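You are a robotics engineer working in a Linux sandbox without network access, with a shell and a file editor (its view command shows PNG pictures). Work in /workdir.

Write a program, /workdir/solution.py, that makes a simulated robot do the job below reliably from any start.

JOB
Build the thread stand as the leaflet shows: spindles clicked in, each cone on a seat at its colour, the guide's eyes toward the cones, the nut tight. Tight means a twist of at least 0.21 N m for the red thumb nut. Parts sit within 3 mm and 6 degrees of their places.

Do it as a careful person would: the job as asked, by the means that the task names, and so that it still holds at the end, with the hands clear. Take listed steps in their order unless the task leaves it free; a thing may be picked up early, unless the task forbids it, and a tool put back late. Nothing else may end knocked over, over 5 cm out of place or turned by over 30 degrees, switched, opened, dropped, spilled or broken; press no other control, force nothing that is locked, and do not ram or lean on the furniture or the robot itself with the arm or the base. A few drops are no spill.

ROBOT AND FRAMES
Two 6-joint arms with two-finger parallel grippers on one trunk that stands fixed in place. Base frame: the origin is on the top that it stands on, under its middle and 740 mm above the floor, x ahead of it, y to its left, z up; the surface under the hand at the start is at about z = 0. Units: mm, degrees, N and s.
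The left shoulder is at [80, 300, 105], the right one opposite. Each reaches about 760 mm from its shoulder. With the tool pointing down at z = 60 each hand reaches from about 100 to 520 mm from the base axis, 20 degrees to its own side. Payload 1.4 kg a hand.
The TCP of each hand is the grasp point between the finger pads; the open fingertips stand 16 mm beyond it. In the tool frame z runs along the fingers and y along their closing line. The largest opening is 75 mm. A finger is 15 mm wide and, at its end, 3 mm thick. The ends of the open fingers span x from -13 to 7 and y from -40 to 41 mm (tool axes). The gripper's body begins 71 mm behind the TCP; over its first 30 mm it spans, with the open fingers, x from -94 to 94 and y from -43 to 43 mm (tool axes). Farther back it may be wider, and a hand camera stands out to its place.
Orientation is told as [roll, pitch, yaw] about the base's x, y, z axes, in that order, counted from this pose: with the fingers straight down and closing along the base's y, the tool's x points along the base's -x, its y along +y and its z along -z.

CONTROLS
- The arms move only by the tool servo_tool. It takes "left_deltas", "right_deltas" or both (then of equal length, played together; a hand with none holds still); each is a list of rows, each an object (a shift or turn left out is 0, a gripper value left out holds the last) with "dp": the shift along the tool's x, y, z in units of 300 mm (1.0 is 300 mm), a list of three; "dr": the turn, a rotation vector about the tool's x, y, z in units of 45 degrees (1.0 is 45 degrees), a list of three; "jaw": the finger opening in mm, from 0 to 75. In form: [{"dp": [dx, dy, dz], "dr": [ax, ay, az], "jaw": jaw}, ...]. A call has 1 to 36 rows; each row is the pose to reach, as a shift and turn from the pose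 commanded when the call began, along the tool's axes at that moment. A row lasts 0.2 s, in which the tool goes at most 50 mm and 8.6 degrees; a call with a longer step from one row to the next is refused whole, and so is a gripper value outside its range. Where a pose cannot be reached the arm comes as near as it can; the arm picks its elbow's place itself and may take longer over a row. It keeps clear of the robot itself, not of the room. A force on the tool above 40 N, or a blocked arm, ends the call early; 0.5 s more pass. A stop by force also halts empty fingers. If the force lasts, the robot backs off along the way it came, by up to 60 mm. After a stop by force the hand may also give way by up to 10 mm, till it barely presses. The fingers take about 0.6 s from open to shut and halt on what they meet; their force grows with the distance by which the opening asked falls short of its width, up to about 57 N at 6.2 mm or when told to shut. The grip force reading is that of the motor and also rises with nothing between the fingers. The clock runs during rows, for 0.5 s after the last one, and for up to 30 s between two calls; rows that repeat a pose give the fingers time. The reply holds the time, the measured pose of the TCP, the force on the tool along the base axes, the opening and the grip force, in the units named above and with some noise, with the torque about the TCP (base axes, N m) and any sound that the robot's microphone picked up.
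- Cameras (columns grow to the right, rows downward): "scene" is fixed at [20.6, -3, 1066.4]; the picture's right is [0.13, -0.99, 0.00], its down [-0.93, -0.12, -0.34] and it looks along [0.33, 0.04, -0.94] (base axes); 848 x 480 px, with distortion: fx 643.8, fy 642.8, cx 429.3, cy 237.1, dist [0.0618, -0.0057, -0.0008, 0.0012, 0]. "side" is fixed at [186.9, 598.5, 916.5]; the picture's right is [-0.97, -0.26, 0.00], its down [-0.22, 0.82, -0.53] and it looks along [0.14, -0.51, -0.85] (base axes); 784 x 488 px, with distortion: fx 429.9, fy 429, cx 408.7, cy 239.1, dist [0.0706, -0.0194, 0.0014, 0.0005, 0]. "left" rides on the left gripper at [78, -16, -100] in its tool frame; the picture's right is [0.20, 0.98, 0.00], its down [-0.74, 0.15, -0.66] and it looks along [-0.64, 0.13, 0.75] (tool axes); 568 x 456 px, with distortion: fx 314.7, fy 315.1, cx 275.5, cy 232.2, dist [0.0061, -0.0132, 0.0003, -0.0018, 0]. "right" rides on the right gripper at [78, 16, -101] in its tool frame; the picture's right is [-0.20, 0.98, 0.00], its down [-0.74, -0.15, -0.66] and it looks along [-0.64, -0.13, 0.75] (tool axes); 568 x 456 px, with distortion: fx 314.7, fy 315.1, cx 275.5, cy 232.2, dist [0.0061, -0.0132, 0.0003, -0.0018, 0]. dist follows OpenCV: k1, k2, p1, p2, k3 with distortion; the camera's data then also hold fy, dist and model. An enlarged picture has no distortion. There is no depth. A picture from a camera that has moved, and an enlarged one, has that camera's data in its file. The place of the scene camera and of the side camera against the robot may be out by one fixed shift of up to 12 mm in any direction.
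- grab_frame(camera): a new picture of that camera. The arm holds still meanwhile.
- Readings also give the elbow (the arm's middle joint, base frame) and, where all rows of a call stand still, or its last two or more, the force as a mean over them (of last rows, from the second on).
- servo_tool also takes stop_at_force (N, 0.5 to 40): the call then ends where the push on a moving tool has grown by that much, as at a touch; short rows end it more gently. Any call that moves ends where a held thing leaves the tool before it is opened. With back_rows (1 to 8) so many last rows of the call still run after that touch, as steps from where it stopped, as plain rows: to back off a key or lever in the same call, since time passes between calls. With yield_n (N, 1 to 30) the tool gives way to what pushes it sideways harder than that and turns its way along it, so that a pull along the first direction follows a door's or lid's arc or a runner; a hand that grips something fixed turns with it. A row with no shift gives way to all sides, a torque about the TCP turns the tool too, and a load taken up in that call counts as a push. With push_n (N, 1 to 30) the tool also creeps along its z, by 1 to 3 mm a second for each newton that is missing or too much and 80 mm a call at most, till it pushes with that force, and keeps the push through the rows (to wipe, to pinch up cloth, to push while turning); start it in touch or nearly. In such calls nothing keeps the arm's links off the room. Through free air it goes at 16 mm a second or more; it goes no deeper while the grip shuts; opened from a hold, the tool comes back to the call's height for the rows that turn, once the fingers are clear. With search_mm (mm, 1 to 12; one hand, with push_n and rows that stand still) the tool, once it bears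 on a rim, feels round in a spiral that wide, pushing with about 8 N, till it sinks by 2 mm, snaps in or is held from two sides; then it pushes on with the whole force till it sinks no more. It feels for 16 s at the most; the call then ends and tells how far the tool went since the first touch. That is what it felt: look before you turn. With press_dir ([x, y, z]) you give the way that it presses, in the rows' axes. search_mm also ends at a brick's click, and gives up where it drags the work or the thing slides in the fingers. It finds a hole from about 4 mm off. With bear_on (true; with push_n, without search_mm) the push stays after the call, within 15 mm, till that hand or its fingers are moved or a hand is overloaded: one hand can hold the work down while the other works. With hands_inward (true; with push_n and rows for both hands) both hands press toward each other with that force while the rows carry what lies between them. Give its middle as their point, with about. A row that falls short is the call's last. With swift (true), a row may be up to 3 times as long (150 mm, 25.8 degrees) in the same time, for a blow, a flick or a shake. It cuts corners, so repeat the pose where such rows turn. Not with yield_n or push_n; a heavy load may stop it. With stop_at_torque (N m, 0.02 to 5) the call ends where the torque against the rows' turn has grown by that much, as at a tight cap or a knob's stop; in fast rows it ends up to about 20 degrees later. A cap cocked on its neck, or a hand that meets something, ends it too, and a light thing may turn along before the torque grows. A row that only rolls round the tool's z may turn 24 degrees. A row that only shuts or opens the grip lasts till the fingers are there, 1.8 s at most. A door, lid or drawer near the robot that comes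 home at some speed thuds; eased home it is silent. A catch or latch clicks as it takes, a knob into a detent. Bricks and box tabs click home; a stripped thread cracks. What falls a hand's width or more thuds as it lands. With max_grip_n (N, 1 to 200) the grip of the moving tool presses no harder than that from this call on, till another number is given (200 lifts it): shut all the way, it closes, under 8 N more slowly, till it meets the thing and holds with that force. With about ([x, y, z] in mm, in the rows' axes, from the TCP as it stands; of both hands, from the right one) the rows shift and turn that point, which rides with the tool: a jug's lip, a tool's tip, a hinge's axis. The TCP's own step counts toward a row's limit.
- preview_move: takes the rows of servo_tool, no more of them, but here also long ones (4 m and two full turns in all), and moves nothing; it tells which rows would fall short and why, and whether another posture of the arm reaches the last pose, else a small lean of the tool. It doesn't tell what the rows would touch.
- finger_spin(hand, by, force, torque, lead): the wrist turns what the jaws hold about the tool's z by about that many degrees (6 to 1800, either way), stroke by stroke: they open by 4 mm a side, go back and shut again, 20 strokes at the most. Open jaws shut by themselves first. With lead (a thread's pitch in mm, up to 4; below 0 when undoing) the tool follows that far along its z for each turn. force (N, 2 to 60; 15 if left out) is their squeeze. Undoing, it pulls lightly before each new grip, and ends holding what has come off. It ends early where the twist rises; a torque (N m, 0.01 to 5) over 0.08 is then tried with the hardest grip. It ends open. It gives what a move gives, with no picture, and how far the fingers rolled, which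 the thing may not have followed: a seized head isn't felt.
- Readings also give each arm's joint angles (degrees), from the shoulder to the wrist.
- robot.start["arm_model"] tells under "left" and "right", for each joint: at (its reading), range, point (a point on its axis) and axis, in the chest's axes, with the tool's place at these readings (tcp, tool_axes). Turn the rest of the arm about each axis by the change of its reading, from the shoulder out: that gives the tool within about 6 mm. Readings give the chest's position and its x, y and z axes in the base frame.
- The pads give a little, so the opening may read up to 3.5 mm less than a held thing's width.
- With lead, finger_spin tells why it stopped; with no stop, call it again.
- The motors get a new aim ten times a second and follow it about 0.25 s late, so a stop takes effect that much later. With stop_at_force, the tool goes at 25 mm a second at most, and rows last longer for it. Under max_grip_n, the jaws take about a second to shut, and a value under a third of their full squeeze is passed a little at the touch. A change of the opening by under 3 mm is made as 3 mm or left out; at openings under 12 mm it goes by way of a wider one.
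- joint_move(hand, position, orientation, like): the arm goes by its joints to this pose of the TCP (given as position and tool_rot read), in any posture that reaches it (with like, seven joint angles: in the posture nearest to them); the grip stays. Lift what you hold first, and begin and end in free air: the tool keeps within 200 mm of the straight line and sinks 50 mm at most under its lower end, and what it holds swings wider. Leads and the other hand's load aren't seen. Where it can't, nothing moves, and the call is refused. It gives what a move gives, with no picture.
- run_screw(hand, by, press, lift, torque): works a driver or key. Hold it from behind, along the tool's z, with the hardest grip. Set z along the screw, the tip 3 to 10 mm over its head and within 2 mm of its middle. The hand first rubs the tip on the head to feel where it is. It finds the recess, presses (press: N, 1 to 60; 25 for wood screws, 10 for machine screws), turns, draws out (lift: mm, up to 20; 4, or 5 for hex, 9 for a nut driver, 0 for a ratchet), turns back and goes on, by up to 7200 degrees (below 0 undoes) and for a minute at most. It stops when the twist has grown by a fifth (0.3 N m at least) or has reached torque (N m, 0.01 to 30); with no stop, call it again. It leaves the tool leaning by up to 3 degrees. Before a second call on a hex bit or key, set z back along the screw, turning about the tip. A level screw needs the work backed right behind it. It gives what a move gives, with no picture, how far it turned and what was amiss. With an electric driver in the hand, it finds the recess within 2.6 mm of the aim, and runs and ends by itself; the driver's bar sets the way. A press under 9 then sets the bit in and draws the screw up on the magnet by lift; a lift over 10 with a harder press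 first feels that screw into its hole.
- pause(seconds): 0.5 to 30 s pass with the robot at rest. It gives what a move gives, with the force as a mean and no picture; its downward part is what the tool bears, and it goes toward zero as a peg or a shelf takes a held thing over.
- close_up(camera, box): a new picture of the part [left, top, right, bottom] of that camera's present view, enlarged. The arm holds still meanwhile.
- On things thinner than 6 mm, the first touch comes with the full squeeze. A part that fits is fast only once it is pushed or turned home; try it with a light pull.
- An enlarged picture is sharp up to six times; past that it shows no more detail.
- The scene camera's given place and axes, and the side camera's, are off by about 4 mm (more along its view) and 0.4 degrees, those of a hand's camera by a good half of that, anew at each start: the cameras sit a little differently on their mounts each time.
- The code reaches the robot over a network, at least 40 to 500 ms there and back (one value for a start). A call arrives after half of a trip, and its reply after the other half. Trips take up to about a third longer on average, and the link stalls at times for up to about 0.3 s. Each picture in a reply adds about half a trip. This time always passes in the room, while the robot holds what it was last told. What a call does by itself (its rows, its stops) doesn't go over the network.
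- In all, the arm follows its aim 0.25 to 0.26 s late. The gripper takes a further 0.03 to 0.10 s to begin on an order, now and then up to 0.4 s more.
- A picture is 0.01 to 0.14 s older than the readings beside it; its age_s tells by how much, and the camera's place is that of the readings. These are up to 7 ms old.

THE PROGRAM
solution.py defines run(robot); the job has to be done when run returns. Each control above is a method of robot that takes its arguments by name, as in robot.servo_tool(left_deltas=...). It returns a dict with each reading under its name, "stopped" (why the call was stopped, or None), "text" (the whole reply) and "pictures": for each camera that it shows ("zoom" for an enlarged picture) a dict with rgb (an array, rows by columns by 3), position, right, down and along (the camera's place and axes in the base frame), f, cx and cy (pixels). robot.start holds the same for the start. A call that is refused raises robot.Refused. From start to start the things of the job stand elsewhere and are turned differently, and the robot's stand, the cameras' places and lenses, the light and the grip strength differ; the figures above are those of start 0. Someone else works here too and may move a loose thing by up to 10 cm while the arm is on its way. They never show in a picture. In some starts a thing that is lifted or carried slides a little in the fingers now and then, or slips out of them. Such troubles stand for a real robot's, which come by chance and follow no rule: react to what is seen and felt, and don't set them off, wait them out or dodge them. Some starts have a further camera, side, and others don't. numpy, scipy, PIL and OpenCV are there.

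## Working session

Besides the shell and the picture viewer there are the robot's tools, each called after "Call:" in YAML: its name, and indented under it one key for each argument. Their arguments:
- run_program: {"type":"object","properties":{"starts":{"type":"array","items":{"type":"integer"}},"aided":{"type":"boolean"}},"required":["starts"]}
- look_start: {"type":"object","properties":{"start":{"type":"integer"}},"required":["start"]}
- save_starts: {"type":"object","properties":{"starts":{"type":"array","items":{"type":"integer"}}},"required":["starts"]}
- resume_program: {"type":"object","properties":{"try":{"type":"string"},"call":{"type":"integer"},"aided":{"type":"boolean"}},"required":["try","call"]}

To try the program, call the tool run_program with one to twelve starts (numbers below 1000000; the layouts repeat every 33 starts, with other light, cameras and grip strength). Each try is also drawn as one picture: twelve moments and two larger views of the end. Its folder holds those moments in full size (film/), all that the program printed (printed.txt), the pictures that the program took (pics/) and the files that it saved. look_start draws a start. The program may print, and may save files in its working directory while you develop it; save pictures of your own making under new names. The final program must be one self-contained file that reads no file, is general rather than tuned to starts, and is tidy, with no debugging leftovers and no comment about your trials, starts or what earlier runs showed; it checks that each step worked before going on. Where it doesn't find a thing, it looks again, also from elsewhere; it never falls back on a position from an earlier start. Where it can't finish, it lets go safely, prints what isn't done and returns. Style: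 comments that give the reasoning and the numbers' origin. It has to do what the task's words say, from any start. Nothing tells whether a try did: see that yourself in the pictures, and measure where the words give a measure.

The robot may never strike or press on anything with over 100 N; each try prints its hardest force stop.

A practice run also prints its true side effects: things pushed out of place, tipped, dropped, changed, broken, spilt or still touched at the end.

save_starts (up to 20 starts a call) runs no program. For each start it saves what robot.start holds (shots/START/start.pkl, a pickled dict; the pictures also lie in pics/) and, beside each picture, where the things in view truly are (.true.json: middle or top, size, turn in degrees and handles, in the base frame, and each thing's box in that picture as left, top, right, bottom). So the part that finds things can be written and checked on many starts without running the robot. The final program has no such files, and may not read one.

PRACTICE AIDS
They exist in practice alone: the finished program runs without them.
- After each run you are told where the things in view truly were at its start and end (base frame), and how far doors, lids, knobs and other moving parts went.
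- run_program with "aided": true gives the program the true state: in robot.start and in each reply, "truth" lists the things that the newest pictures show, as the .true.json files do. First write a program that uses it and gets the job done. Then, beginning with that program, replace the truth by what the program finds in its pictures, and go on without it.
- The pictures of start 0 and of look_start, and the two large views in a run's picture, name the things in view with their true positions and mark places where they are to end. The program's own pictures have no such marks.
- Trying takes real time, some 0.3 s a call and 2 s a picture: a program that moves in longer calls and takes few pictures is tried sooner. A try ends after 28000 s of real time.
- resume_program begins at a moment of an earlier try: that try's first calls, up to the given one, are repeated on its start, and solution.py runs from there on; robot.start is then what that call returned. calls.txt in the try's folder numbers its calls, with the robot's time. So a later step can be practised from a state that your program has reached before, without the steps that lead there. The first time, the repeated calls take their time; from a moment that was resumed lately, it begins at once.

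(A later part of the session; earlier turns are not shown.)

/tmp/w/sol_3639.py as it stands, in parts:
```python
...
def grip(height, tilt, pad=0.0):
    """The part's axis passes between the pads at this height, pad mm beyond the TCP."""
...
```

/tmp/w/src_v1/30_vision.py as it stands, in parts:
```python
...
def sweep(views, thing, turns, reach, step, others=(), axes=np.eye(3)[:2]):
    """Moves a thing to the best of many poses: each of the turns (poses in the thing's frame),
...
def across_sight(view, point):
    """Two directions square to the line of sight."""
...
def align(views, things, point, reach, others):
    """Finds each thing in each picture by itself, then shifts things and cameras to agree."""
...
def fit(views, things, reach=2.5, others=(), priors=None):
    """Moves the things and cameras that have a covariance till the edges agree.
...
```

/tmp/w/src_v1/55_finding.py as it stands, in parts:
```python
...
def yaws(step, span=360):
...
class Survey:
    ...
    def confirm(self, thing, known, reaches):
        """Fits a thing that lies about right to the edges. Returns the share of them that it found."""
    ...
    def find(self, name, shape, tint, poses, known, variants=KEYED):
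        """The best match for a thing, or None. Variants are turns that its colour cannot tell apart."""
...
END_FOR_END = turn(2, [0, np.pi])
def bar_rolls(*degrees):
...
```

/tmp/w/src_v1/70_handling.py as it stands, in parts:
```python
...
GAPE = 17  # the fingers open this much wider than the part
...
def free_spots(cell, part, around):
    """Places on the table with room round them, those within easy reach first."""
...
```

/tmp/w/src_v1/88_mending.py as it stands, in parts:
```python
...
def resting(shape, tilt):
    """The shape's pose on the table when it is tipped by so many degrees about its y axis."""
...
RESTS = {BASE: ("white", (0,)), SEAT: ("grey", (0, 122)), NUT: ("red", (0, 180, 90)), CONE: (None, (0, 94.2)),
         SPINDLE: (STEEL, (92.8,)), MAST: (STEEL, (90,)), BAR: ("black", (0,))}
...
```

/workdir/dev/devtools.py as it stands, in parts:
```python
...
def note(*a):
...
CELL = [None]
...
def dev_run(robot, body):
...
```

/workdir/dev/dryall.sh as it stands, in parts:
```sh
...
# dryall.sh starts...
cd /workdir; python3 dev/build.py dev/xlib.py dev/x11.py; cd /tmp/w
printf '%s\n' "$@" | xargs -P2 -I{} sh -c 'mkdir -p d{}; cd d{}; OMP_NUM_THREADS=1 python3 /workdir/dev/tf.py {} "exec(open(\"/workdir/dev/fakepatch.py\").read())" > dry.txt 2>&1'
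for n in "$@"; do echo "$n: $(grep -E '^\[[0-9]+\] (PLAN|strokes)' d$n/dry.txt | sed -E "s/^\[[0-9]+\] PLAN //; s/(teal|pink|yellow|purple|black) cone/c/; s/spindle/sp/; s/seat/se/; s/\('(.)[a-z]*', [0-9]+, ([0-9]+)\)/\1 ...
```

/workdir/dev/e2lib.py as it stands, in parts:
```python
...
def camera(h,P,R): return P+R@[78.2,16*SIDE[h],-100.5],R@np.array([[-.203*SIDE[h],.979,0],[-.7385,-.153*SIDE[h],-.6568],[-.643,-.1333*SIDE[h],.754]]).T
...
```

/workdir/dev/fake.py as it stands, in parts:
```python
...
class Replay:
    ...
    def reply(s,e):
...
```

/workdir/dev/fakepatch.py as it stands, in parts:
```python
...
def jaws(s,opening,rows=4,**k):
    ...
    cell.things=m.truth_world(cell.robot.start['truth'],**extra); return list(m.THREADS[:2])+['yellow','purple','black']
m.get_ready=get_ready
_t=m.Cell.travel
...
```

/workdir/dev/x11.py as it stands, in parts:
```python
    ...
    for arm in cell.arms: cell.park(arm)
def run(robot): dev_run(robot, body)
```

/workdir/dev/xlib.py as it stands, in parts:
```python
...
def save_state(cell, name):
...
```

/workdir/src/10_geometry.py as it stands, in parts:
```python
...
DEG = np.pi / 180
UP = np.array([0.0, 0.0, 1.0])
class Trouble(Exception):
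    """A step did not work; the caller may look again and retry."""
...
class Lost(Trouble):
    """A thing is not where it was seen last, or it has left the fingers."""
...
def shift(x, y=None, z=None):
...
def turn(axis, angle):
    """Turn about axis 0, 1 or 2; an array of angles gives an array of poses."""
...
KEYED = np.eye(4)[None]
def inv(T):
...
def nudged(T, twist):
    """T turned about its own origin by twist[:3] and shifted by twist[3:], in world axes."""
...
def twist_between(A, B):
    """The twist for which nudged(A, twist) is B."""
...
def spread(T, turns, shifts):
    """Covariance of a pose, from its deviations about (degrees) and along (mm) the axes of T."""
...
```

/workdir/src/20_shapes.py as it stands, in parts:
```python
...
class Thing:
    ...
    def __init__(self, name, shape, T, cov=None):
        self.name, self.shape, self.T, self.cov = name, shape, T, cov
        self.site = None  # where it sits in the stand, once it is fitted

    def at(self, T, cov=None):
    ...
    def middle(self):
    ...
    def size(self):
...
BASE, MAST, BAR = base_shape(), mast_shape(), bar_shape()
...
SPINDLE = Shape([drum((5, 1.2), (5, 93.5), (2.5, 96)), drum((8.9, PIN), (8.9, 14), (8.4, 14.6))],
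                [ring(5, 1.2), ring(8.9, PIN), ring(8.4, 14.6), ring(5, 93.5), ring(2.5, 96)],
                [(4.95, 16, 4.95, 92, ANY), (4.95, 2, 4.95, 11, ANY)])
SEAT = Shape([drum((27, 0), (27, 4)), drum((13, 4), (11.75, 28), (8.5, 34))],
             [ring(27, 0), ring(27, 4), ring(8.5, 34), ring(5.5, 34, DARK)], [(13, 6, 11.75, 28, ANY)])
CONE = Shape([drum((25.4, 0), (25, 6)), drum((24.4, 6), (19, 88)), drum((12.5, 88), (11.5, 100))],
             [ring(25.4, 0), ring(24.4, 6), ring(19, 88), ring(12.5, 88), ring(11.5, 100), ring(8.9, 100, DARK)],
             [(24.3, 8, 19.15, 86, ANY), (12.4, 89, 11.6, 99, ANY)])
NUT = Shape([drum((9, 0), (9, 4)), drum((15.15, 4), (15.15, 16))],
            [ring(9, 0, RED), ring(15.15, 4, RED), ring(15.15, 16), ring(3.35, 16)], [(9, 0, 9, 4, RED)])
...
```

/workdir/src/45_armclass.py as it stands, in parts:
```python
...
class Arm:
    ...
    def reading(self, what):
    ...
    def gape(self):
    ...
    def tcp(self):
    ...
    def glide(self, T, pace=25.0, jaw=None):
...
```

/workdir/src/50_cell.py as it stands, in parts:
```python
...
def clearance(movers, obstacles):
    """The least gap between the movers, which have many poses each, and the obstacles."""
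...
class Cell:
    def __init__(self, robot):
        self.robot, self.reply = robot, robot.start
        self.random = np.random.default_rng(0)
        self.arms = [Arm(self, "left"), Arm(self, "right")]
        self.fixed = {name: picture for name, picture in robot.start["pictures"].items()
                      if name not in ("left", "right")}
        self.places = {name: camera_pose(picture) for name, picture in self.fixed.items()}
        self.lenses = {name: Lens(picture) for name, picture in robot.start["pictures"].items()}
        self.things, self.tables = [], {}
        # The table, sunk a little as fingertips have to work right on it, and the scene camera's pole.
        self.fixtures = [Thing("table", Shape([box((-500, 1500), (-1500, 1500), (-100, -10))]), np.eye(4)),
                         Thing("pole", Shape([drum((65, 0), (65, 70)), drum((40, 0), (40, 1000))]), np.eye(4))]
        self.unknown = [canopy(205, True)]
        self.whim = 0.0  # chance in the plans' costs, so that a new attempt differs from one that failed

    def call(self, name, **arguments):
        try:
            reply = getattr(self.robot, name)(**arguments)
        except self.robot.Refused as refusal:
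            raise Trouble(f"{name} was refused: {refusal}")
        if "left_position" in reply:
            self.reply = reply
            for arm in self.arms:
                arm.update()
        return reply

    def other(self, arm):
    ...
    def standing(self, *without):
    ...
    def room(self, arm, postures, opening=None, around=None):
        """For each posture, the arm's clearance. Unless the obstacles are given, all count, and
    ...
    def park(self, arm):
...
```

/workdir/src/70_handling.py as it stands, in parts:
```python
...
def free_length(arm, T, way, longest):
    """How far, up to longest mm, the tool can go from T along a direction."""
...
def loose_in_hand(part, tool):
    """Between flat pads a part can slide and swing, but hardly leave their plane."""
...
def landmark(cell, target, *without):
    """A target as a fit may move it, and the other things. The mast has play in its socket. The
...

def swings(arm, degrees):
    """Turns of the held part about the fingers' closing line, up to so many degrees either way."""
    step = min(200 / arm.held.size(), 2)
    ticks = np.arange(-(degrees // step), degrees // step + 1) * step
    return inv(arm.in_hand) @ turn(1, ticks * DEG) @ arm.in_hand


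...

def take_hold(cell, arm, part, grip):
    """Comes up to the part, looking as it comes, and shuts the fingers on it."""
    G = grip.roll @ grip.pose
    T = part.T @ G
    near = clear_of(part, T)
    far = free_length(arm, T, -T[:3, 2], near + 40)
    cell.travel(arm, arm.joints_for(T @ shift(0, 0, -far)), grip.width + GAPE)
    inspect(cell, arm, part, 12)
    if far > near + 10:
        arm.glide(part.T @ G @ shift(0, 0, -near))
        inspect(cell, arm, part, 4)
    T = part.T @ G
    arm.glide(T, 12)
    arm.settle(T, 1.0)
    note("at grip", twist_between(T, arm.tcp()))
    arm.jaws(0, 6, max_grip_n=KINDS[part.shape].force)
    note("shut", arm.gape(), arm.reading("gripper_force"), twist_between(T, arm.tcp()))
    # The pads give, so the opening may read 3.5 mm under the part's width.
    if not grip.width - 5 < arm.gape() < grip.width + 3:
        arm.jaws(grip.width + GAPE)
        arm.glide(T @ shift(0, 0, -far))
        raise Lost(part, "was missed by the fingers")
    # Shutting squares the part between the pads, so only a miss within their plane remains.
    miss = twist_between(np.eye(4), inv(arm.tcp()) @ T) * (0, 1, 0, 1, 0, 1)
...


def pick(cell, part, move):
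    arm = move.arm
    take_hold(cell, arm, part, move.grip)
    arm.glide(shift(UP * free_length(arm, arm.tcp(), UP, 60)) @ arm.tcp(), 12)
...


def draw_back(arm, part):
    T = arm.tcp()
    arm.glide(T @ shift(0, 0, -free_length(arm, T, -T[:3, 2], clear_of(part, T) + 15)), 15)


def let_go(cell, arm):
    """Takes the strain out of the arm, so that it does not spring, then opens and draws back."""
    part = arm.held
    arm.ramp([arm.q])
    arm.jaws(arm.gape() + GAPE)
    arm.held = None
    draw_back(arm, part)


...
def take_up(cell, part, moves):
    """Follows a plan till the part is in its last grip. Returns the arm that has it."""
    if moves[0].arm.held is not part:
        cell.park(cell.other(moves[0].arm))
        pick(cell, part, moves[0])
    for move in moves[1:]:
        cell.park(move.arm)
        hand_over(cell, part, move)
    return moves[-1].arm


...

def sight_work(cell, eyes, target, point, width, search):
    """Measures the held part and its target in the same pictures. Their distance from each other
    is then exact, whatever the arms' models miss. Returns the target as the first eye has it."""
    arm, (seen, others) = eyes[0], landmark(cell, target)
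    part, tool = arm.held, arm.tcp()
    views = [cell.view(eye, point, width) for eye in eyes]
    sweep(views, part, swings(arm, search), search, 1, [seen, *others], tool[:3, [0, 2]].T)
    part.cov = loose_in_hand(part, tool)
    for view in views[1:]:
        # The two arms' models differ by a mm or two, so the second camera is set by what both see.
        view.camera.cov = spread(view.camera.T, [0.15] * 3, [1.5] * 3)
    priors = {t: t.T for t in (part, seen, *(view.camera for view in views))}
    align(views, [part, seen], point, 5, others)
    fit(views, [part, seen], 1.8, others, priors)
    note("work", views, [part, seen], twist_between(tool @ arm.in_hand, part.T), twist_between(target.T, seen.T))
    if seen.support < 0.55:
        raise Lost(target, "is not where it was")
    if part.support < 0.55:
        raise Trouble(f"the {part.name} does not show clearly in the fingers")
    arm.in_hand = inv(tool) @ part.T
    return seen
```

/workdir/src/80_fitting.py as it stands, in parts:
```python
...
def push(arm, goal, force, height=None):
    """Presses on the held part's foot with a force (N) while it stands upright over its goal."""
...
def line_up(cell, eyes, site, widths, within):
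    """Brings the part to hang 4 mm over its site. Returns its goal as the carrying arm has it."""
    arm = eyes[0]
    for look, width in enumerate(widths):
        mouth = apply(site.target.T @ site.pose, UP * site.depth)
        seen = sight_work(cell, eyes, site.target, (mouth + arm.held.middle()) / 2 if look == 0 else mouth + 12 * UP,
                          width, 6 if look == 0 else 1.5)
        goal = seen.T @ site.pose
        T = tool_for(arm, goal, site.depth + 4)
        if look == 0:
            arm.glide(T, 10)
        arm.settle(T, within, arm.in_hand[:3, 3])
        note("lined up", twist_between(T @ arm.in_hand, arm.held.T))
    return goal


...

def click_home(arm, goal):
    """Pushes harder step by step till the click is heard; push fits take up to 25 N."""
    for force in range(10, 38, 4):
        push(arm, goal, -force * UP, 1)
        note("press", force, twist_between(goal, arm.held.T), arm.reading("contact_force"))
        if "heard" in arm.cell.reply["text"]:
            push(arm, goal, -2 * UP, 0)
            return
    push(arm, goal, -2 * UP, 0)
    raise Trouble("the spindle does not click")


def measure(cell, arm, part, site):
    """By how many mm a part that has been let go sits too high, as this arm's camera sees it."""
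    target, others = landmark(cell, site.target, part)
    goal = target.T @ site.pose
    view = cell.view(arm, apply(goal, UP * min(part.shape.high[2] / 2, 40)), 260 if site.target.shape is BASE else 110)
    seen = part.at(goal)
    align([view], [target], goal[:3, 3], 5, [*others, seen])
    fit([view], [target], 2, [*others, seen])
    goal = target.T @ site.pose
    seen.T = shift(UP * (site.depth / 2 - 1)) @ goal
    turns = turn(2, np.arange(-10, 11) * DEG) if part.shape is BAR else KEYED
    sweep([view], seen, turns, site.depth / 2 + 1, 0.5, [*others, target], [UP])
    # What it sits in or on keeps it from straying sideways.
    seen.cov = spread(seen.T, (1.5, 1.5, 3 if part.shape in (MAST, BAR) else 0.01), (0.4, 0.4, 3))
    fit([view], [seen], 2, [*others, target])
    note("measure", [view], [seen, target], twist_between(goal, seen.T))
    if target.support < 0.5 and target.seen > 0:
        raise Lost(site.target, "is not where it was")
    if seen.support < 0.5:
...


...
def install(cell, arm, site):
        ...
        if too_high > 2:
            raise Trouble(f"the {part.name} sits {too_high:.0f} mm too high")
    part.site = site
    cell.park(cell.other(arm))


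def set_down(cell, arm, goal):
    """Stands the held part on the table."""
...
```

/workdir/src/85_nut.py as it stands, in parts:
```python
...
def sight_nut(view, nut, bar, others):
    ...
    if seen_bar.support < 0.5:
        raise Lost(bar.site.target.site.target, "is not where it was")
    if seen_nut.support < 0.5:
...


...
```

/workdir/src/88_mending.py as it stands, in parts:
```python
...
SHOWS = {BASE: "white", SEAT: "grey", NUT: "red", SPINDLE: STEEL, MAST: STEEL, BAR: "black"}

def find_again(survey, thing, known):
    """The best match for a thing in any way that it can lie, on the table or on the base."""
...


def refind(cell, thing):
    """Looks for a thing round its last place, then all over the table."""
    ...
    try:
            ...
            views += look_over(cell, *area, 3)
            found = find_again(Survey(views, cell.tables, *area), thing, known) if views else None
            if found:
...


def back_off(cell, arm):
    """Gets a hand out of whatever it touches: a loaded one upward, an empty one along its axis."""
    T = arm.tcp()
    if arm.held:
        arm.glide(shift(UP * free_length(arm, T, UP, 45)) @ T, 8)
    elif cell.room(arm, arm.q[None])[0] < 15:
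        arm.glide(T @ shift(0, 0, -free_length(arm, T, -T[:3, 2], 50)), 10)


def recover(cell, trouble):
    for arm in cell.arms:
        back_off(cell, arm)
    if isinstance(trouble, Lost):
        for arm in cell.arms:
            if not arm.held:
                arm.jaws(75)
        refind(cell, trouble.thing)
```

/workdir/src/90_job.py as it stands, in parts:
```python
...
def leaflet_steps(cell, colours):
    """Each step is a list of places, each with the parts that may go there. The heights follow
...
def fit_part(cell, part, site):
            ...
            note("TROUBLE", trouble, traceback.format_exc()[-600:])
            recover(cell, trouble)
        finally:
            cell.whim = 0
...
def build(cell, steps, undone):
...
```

```bash
cd /workdir; python3 - <<'E'
def sub(p,a,b,n=1):
    s=open(p).read(); assert s.count(a)>=1,(p,a); open(p,'w').write(s.replace(a,b))
def between(p,a,b,new):
    s=open(p).read(); i=s.index(a); j=s.index(b,i) if b else len(s); open(p,'w').write(s[:i]+new+s[j:])
H='src/70_handling.py'; F='src/80_fitting.py'; C='src/50_cell.py'; J='src/90_job.py'; M='src/88_mending.py'
sub(C,'''        self.things, self.tables = [], {}
''','''        self.things, self.tables, self.clicks = [], {}, 0
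''')
sub(C,'''        if "left_position" in reply:
''','''        self.clicks += any(sound in reply["text"].partition("heard")[2] for sound in ("snap", "click"))
        if "left_position" in reply:
''')
between(H,'def pick(cell','def draw_back','''def lift(cell, arm, least):
    """Straight up by so many mm, or more till the held part is free of what it stood in."""
    heights = np.arange(least, 130, 5)
    poses = np.array([shift(UP * height) @ arm.held.T for height in heights])
    height = heights[np.argmax(clearance([arm.held.at(poses)], cell.standing()) > 8)]
    arm.glide(shift(UP * free_length(arm, arm.tcp(), UP, height)) @ arm.tcp(), 12)
    note("lifted", arm.gape(), arm.reading("contact_force"))


''')
sub(H,'''        pick(cell, part, moves[0])
''','''        take_hold(cell, moves[0].arm, part, moves[0].grip)
        lift(cell, moves[0].arm, 50)
''')
sub(H,'''    arm.held, arm.in_hand, arm.hold = part, nudged(np.eye(4), miss) @ inv(grip.pose), arm.gape()
''','''    arm.held, arm.in_hand, arm.hold = part, nudged(np.eye(4), miss) @ inv(grip.pose), arm.gape()
    part.home = part.T if cell.other(arm).held is not part else part.home
''')
sub('src/20_shapes.py','''        self.site = None  # where it sits in the stand, once it is fitted
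''','''        self.home = T  # where it was picked up
        self.site = None  # where it sits in the stand, once it is fitted
''')
between(H,'def swings(','def take_hold','''def seek_in_hand(views, arm, part, reach, others):
    """The part may have slid between the pads, by up to so many mm and degrees."""
    step = min(200 / part.size(), 2)
    ticks = np.arange(-(reach // step), reach // step + 1) * step
    sweep(views, part, inv(arm.in_hand) @ turn(1, ticks * DEG) @ arm.in_hand, reach, 1 + (reach > 15), others,
          arm.tcp()[:3, [0, 2]].T)


def inspect(cell, arm, part, reach):
    """Measures a part that the hand is about to take, with that hand's camera."""
    view = cell.view(arm, part.middle(), min(0.8 * part.size(), 200) + 2 * reach + 20)
    seen, others, giver = part.at(part.T), cell.standing(part), cell.other(arm)
    if giver.held is part:
        seek_in_hand([view], giver, seen, reach, others)
        sweep([view], seen, KEYED, 4, 1, others, across_sight(view, part.middle()))
        seen.cov = loose_in_hand(seen, giver.tcp()) + spread(seen.T, [0.3] * 3, [2] * 3)
    else:
        sweep([view], seen, KEYED, reach, 1.5, others)
        # Its height is free by 1.5 mm, to take up what the arm's model misses here.
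        seen.cov = spread(np.eye(4), (0.4, 0.4, 3), (5, 5, 1.5))
    fit([view], [seen], 2.5, others, {seen: seen.T if giver.held is part else part.T})
    note("inspect", [view], [seen], twist_between(part.T, seen.T))
    if seen.support < 0.55 or seen.seen < 25:
        if giver.held is part and reach < 25:
            return inspect(cell, arm, part, 25)
        raise Lost(part, "is not where it was")
    part.T = seen.T
    if giver.held is part:
        giver.in_hand = inv(giver.tcp()) @ part.T


''')
between(H,'def sight_work(',None,'''def sight_work(cell, eyes, target, point, width, search):
    """Measures the held part and its target in the same pictures. Their distance from each other
    is then exact, whatever the arms' models miss. Returns the target as the first eye has it."""
    arm, (seen, others) = eyes[0], landmark(cell, target)
    part, tool = arm.held.at(arm.held.T), arm.tcp()
    views = [cell.view(eye, point, width) for eye in eyes]
    seek_in_hand(views, arm, part, search, [seen, *others])
    part.cov = loose_in_hand(part, tool)
    for view in views[1:]:
        # The two arms' models differ by a mm or two, so the second camera is set by what both see.
        view.camera.cov = spread(view.camera.T, [0.15] * 3, [1.5] * 3)
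    priors = {t: t.T for t in (part, seen, *(view.camera for view in views))}
    align(views, [part, seen], point, 5, others)
    fit(views, [part, seen], 1.8, others, priors)
    note("work", views, [part, seen], twist_between(tool @ arm.in_hand, part.T), twist_between(target.T, seen.T))
    if min(part.support, seen.support) < 0.6 and search < 25:
        return sight_work(cell, eyes, target, point, 260, 25)
    if seen.support < 0.55:
        raise Lost(cell.things[0], "is not where it was")
    if part.support < 0.55:
        raise Trouble(f"the {part.name} does not show clearly in the fingers")
    arm.held.T, arm.in_hand = part.T, inv(tool) @ part.T
    return seen
''')
sub(F,"width, 6 if look == 0 else 1.5)","width, 10 if look == 0 else 3)")
between(F,'def click_home','def measure','''def click_home(arm, goal):
    """Pushes harder step by step till the click is heard; push fits take up to 25 N."""
    clicks = arm.cell.clicks
    with contextlib.suppress(Stopped):
        for force in range(10, 38, 4):
            if arm.cell.clicks == clicks:
                push(arm, goal, -force * UP, 1)
                note("press", force, twist_between(goal, arm.held.T), arm.reading("contact_force"))
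    push(arm, goal, -2 * UP, 0)


''')
sub(F,'''        raise Lost(site.target, "is not where it was")''','''        raise Lost(cell.things[0], "is not where it was")''')
sub(F,'''    part = arm.held
    spun =''','''    part, clicks = arm.held, cell.clicks
    spun =''')
sub(F,'''            raise Trouble(f"the {part.name} sits {too_high:.0f} mm too high")
''','''            raise Trouble(f"the {part.name} sits {too_high:.0f} mm too high")
    if part.shape is SPINDLE and cell.clicks == clicks:
        raise Trouble("the spindle has not clicked in")
''')
sub('src/85_nut.py','raise Lost(bar.site.target.site.target, "is not where it was")','raise Trouble("the bar does not show clearly")')
between(M,'def find_again','def refind','''def find_again(survey, thing, known, likely):
    """The best match for a thing, at one of the likely poses or in any way that it can lie."""
    tints, found = SHOWS.get(thing.shape, thing.name.split()[0]), []
    for T in likely:
        match = thing.at(T)
        if survey.confirm(match, known, (4,)) > 0.55 and match.seen > 40:
            return match
    for tilt in RESTS[thing.shape]:
        upright = tilt in (0, 180) and thing.shape in (SEAT, NUT, CONE)
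        poses = (KEYED if upright else yaws(6 if thing.size() < 150 else 3, 360 if tilt else 180)) @ resting(thing.shape, tilt)
        variants = {BAR: bar_rolls(0, -90), BASE: END_FOR_END}.get(thing.shape, KEYED)
        found.append(survey.find(thing.name, thing.shape, tints,
                                 shift(7 * UP * (thing.shape is BAR)) @ poses, known, variants))
    return max(filter(None, found), key=lambda match: match.merit, default=None)


''')
sub(M,'def refind(cell, thing):','def refind(cell, thing, likely):')
sub(M,'thing, known) if views','thing, known, likely) if views')
between(M,'def back_off',None,'''def back_off(cell, arm):
    """Gets a hand out of whatever it touches: a loaded one upward, an empty one along its axis."""
    if arm.held:
        if clearance([arm.held.at(arm.held.T[None])], cell.standing() + cell.fixtures)[0] < 20:
            lift(cell, arm, 20)
    elif cell.room(arm, arm.q[None])[0] < 15:
        arm.jaws(min(arm.gape() + GAPE, 75))
        T = arm.tcp()
        arm.glide(T @ shift(0, 0, -free_length(arm, T, -T[:3, 2], 50)), 10)


def recover(cell, trouble, part, site):
    for arm in cell.arms:
        back_off(cell, arm)
    if isinstance(trouble, Lost) and trouble.thing in cell.standing():
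        for arm in cell.arms:
            if not arm.held:
                arm.jaws(75)
        # A part that slips may drop back to where it was, or on into its place.
        refind(cell, trouble.thing, [part.home, site.target.T @ site.pose] if trouble.thing is part else [])


def stand_down(cell):
    """Puts down what the hands hold, and takes them out of the way."""
    for arm in cell.arms:
        with contextlib.suppress(Trouble):
            back_off(cell, arm)
        for T in itertools.islice(free_spots(cell, arm.held, cell.standing()), 40) if arm.held else ():
            for tilt in RESTS[arm.held.shape] if arm.held else ():
                with contextlib.suppress(Trouble):
                    if arm.held:
                        set_down(cell, arm, T @ resting(arm.held.shape, tilt))
    for arm in cell.arms + cell.arms:
        with contextlib.suppress(Trouble):
            cell.park(arm)
''')
sub(J,"            recover(cell, trouble)\n","            recover(cell, trouble, part, site)\n")
open(J,'a').write('''

def run(robot):
    cell, undone = Cell(robot), ["spindles", "seats", "cones", "mast", "bar", "nut"]
    try:
        build(cell, leaflet_steps(cell, get_ready(cell)), undone)
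        print("The thread stand is built.")
    except Trouble as trouble:
        print(f"Giving up, as {trouble}. Not done: {', '.join(undone)}.")
    stand_down(cell)
''')
open('dev/x11.py','w').write('''_run, _Cell, _ready = run, Cell, get_ready
def get_ready(cell):
    CELL[0] = cell; DRAW[0] = False
    cell.colours = ready(cell); DRAW[0] = type(cell.robot.r).__name__ != "Fake"; save_state(cell, 'ready'); return cell.colours
ready = _ready
def body(robot):
    try: _run(robot)
    finally: print('fitted', sum(bool(t.site) for t in CELL[0].things))
def run(robot): dev_run(robot, body)
''')
sub('dev/fakepatch.py','m.get_ready=get_ready','m.ready=get_ready')
sub('dev/dryall.sh',"^(Trouble|undone|calls)","^(Trouble|fitted|Giving|calls|[A-Za-z]*Error)")
E
dev/dryall.sh 1 7 | sed -E 's/\|(sp|se|c) [0-2]\.[0-9] [lr][0-9]+//g'
```

```text
1: sp 0.6 r10|sp 5.1 r50|se 3.3 r30|mast 0.1 r20|bar 2.3 l25|nut 1.5 l26|strokes l 322.5 412.5| fitted 18 calls 481 clock 829 real 55 cpu 54 
7: stage nut inf 2.3 240. -30.|sp 5.0 r50|mast 0.9 r30|relay bar 11.7 inf  None|bar 11.7 l25, r90|nut 2.1 r32|strokes r 67.5 157.5| fitted 18 calls 552 clock 942 real 70 cpu 70 
```

```bash
cd /workdir; ls; ls src dev runs | head -120; wc -l src/* solution.py
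```

```text
__pycache__
dev
pics
runs
shots
solution.py
src
start0
dev:
a5.py
a6.py
an.py
build.py
c1.py
cal.pkl
census.py
census2.py
col.py
devtools.py
dry.sh
dryall.sh
e1.py
e2.py
e2lib.py
extra.pkl
f1.py
f2.py
f3.py
fake.py
fakepatch.py
lib0.py
m1.png
m2.png
montage.py
off.py
ov.py
pb.py
sc.py
sc2.py
sc3.py
sc4.py
sc5.py
sc6.py
sc7.py
sc8.py
sc9.py
t1.py
t2.py
t3.py
t4.py
t5.py
t6.py
t7.py
tf.py
topview.py
vis0.py
x1.py
x10.py
x11.py
x12.py
x13.py
x2.py
x3.py
x4.py
x5.py
x6.py
x7.py
x8.py
x9.py
xlib.py

runs:
003_start11
004_start11
005_start0
005_start20
005_start33
006_start0
007_start0
008_start0
008_start20
009_start0
010_start0
011_start0
012_start0
013_start0
014_start0
015_start0
016_start0
017_start0
018_start0
019_start0
020_start0
021_start0
022_start0
023_start13
023_start16
023_start22
023_start27
023_start29
023_start34
024_start26
024_start3
025_start1
025_start2
026_start0
027_start0
028_start0
028_start33

src:
10_geometry.py
20_shapes.py
30_vision.py
40_arm.py
45_armclass.py
50_cell.py
55_finding.py
60_calibrate.py
65_planning.py
70_handling.py
80_fitting.py
85_nut.py
88_mending.py
90_job.py
   160 src/10_geometry.py
   216 src/20_shapes.py
   230 src/30_vision.py
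    74 src/40_arm.py
   197 src/45_armclass.py
   228 src/50_cell.py
   239 src/55_finding.py
    76 src/60_calibrate.py
   300 src/65_planning.py
   181 src/70_handling.py
   149 src/80_fitting.py
   144 src/85_nut.py
    84 src/88_mending.py
   154 src/90_job.py
  2536 solution.py
  4968 total
```

Call:
run_program:
  starts: [40,41,43,49]

```text
start 40: the program ran to its end; ended at 1348 s after 628 calls; force stops 0; side effects: none; picture: runs/029_start40/film.png
truly, at the start (base frame, mm): thread stand base middle [370.0, -150.0, 20.0], turned -90.0 degrees; grey cone seat middle [181.0, -392.0, 17.0], turned 134.0 degrees; teal thread cone middle [292.0, 301.0, 50.0], turned 3.0 degrees; grey cone seat middle [224.0, -507.0, 17.0], turned 65.0 degrees; pink thread cone middle [412.0, 132.0, 50.0], turned 93.0 degrees; grey cone seat middle [117.0, -589.0, 17.0], turned -149.0 degrees; yellow thread cone middle [140.0, -2.0, 50.0], turned -151.0 degrees; grey cone seat middle [394.0, -414.0, 17.0], turned -5.0 degrees; purple thread cone middle [303.0, 202.0, 50.0], turned 151.0 degrees; grey cone seat middle [409.0, -623.0, 17.0], turned 119.0 degrees; black thread cone middle [150.0, 165.0, 50.0], turned -95.0 degrees; square mast middle [485.0, -565.0, 104.0], turned -90.0 degrees; thread guide bar middle [518.0, -34.0, 18.0], turned 90.0 degrees; steel spindle middle [485.0, -355.0, 57.0], turned 90.0 degrees; steel spindle middle [485.0, -397.0, 57.0], turned 90.0 degrees; steel spindle middle [485.0, -439.0, 57.0], turned 90.0 degrees
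truly, at the end (base frame, mm): thread stand base middle [370.0, -150.0, 20.0], turned -90.0 degrees; grey cone seat middle [347.0, -150.0, 38.0], turned -120.0 degrees; teal thread cone middle [349.0, -5.0, 75.0], turned -61.0 degrees; grey cone seat middle [348.0, -78.0, 38.0], turned 153.0 degrees; pink thread cone middle [348.0, -77.0, 75.0], turned 74.0 degrees; grey cone seat middle [349.0, -6.0, 38.0], turned -25.0 degrees; yellow thread cone middle [346.0, -150.0, 75.0], turned -179.0 degrees; grey cone seat middle [347.0, -294.0, 38.0], turned 5.0 degrees; purple thread cone middle [346.0, -222.0, 75.0], turned 90.0 degrees; grey cone seat middle [347.0, -222.0, 38.0], turned 161.0 degrees; black thread cone middle [346.0, -294.0, 75.0], turned -178.0 degrees; square mast middle [410.0, -150.0, 103.0], turned -90.0 degrees; thread guide bar middle [498.0, -58.0, 17.0], turned 90.0 degrees; steel spindle middle [348.0, -294.0, 55.0], turned 45.0 degrees; steel spindle middle [348.0, -222.0, 55.0], turned 120.0 degrees; steel spindle middle [348.0, -150.0, 55.0], turned 135.0 degrees
Trouble with the spindle: the spindle does not go in
Trouble with the bar: the bar is not where it was
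Giving up, as the bar is nowhere to be seen. Not done: bar, nut.
fitted 16
calls 628 clock 1348 real 1310 cpu 163

start 41: the program ran to its end; ended at 1102 s after 572 calls; force stops 0; side effects: none; picture: runs/029_start41/film.png
truly, at the start (base frame, mm): thread stand base middle [309.0, -226.0, 20.0], turned 178.0 degrees; grey cone seat middle [276.0, -381.0, 17.0], turned 1.0 degrees; teal thread cone middle [114.0, 79.0, 50.0], turned 49.0 degrees; grey cone seat middle [215.0, -505.0, 17.0], turned 111.0 degrees; pink thread cone middle [378.0, 90.0, 50.0], turned 87.0 degrees; grey cone seat middle [303.0, -604.0, 17.0], turned -74.0 degrees; yellow thread cone middle [288.0, 10.0, 50.0], turned 146.0 degrees; grey cone seat middle [192.0, -411.0, 17.0], turned -160.0 degrees; purple thread cone middle [354.0, 170.0, 50.0], turned 104.0 degrees; grey cone seat middle [328.0, -481.0, 17.0], turned -103.0 degrees; black thread cone middle [198.0, 93.0, 50.0], turned -104.0 degrees; square mast middle [485.0, -615.0, 104.0], turned -90.0 degrees; thread guide bar middle [395.0, 337.0, 6.0], turned -179.0 degrees; steel spindle middle [485.0, -405.0, 57.0], turned 90.0 degrees; steel spindle middle [485.0, -447.0, 57.0], turned 90.0 degrees; steel spindle middle [485.0, -489.0, 57.0], turned 90.0 degrees
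truly, at the end (base frame, mm): thread stand base middle [309.0, -226.0, 20.0], turned 178.0 degrees; grey cone seat middle [453.0, -209.0, 38.0], turned 45.0 degrees; teal thread cone middle [452.0, -209.0, 75.0], turned -50.0 degrees; grey cone seat middle [237.0, -200.0, 38.0], turned 169.0 degrees; pink thread cone middle [381.0, -206.0, 75.0], turned 45.0 degrees; grey cone seat middle [309.0, -204.0, 38.0], turned -16.0 degrees; yellow thread cone middle [308.0, -205.0, 75.0], turned 108.0 degrees; grey cone seat middle [165.0, -198.0, 38.0], turned -87.0 degrees; purple thread cone middle [237.0, -199.0, 75.0], turned 63.0 degrees; grey cone seat middle [381.0, -206.0, 38.0], turned -58.0 degrees; black thread cone middle [165.0, -197.0, 75.0], turned -140.0 degrees; square mast middle [307.0, -266.0, 103.0], turned -92.0 degrees; thread guide bar middle [395.0, 337.0, 6.0], turned -179.0 degrees; steel spindle middle [454.0, -209.0, 55.0], turned 117.0 degrees; steel spindle middle [382.0, -207.0, 55.0], turned 117.0 degrees; steel spindle middle [238.0, -201.0, 55.0], turned 103.0 degrees
Trouble with the seat: the seat is not where it was
Trouble with the bar: the bar is not where it was
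Trouble with the bar: no grip takes the bar to its place
Trouble with the bar: no grip takes the bar to its place
Trouble with the bar: no grip takes the bar to its place
Trouble with the bar: no grip takes the bar to its place
Trouble with the bar: no grip takes the bar to its place
Giving up, as the bar could not be fitted. Not done: bar, nut.
fitted 16
calls 572 clock 1102 real 1088 cpu 144

start 43: the program ran to its end; ended at 2449 s after 1146 calls; force stops 0; side effects: none; picture: runs/029_start43/film.png
truly, at the start (base frame, mm): thread stand base middle [246.0, 100.0, 20.0], turned 4.0 degrees; grey cone seat middle [305.0, -143.0, 17.0], turned 67.0 degrees; teal thread cone middle [186.0, 454.0, 50.0], turned 7.0 degrees; grey cone seat middle [269.0, -240.0, 17.0], turned 160.0 degrees; pink thread cone middle [347.0, 243.0, 50.0], turned 61.0 degrees; grey cone seat middle [141.0, -366.0, 17.0], turned -11.0 degrees; yellow thread cone middle [243.0, 290.0, 50.0], turned 10.0 degrees; grey cone seat middle [392.0, -87.0, 17.0], turned -96.0 degrees; purple thread cone middle [370.0, 366.0, 50.0], turned 148.0 degrees; grey cone seat middle [409.0, -236.0, 17.0], turned 118.0 degrees; black thread cone middle [308.0, 483.0, 50.0], turned 82.0 degrees; square mast middle [485.0, -315.0, 104.0], turned -90.0 degrees; thread guide bar middle [511.0, 431.0, 19.0], turned 97.0 degrees; steel spindle middle [485.0, -105.0, 57.0], turned 90.0 degrees; steel spindle middle [485.0, -147.0, 57.0], turned 90.0 degrees; steel spindle middle [485.0, -189.0, 57.0], turned 90.0 degrees
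truly, at the end (base frame, mm): thread stand base middle [246.0, 100.0, 20.0], turned 4.0 degrees; grey cone seat middle [247.0, 79.0, 38.0], turned 85.0 degrees; teal thread cone middle [103.0, 70.0, 75.0], turned -149.0 degrees; grey cone seat middle [175.0, 74.0, 38.0], turned -149.0 degrees; pink thread cone middle [174.0, 75.0, 75.0], turned 7.0 degrees; grey cone seat middle [104.0, 69.0, 38.0], turned 116.0 degrees; yellow thread cone middle [246.0, 80.0, 75.0], turned -59.0 degrees; grey cone seat middle [390.0, 89.0, 38.0], turned -96.0 degrees; purple thread cone middle [318.0, 84.0, 75.0], turned 110.0 degrees; grey cone seat middle [319.0, 83.0, 38.0], turned 152.0 degrees; black thread cone middle [389.0, 89.0, 75.0], turned 9.0 degrees; square mast middle [243.0, 140.0, 103.0], turned 3.0 degrees; thread guide bar middle [242.0, 127.0, 177.0], turned -4.0 degrees; steel spindle middle [391.0, 88.0, 55.0], turned 81.0 degrees; steel spindle middle [319.0, 83.0, 55.0], turned 79.0 degrees; steel spindle middle [247.0, 78.0, 55.0], turned 109.0 degrees
Trouble with the nut: the nut does not run down the stud
Trouble with the nut: the nut does not run down the stud
Trouble with the nut: the nut does not run down the stud
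Trouble with the nut: the nut does not run down the stud
Trouble with the nut: the nut does not run down the stud
Trouble with the nut: the nut does not run down the stud
Giving up, as the nut could not be fitted. Not done: nut.
fitted 18
calls 1146 clock 2449 real 3608 cpu 191

start 49: the program ran to its end; ended at 1115 s after 581 calls; force stops 0; side effects: none; picture: runs/029_start49/film.png
truly, at the start (base frame, mm): thread stand base middle [355.0, -110.0, 20.0], turned 99.0 degrees; grey cone seat middle [209.0, -276.0, 17.0], turned 73.0 degrees; teal thread cone middle [272.0, 400.0, 50.0], turned -85.0 degrees; grey cone seat middle [253.0, -405.0, 17.0], turned -124.0 degrees; pink thread cone middle [313.0, 226.0, 50.0], turned 128.0 degrees; grey cone seat middle [256.0, -524.0, 17.0], turned 74.0 degrees; yellow thread cone middle [168.0, 104.0, 50.0], turned 96.0 degrees; grey cone seat middle [380.0, -366.0, 17.0], turned 38.0 degrees; purple thread cone middle [358.0, 319.0, 50.0], turned -32.0 degrees; grey cone seat middle [419.0, -539.0, 17.0], turned -159.0 degrees; black thread cone middle [164.0, 187.0, 50.0], turned -40.0 degrees; square mast middle [485.0, -515.0, 104.0], turned -90.0 degrees; thread guide bar middle [505.0, 183.0, 20.0], turned 92.0 degrees; steel spindle middle [485.0, -305.0, 57.0], turned 90.0 degrees; steel spindle middle [485.0, -347.0, 57.0], turned 90.0 degrees; steel spindle middle [485.0, -389.0, 57.0], turned 90.0 degrees
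truly, at the end (base frame, mm): thread stand base middle [355.0, -110.0, 20.0], turned 99.0 degrees; grey cone seat middle [387.0, -178.0, 38.0], turned 116.0 degrees; teal thread cone middle [398.0, -250.0, 75.0], turned 136.0 degrees; grey cone seat middle [376.0, -107.0, 38.0], turned -54.0 degrees; pink thread cone middle [387.0, -178.0, 75.0], turned 80.0 degrees; grey cone seat middle [365.0, -35.0, 38.0], turned 139.0 degrees; yellow thread cone middle [375.0, -108.0, 75.0], turned 76.0 degrees; grey cone seat middle [400.0, -249.0, 38.0], turned 65.0 degrees; purple thread cone middle [365.0, -34.0, 75.0], turned -91.0 degrees; grey cone seat middle [354.0, 35.0, 38.0], turned -135.0 degrees; black thread cone middle [354.0, 35.0, 75.0], turned -69.0 degrees; square mast middle [315.0, -116.0, 103.0], turned -81.0 degrees; thread guide bar middle [505.0, 183.0, 20.0], turned 92.0 degrees; steel spindle middle [399.0, -249.0, 55.0], turned 114.0 degrees; steel spindle middle [388.0, -178.0, 55.0], turned 129.0 degrees; steel spindle middle [377.0, -107.0, 55.0], turned 144.0 degrees
Trouble with the teal cone: the teal cone is not in its place
Trouble with the bar: no grip takes the bar to its place
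Trouble with the bar: no grip takes the bar to its place
Trouble with the bar: no grip takes the bar to its place
Trouble with the bar: no grip takes the bar to its place
Trouble with the bar: no grip takes the bar to its place
Trouble with the bar: no grip takes the bar to its place
Giving up, as the bar could not be fitted. Not done: bar, nut.
fitted 16
calls 581 clock 1115 real 1125 cpu 129
```

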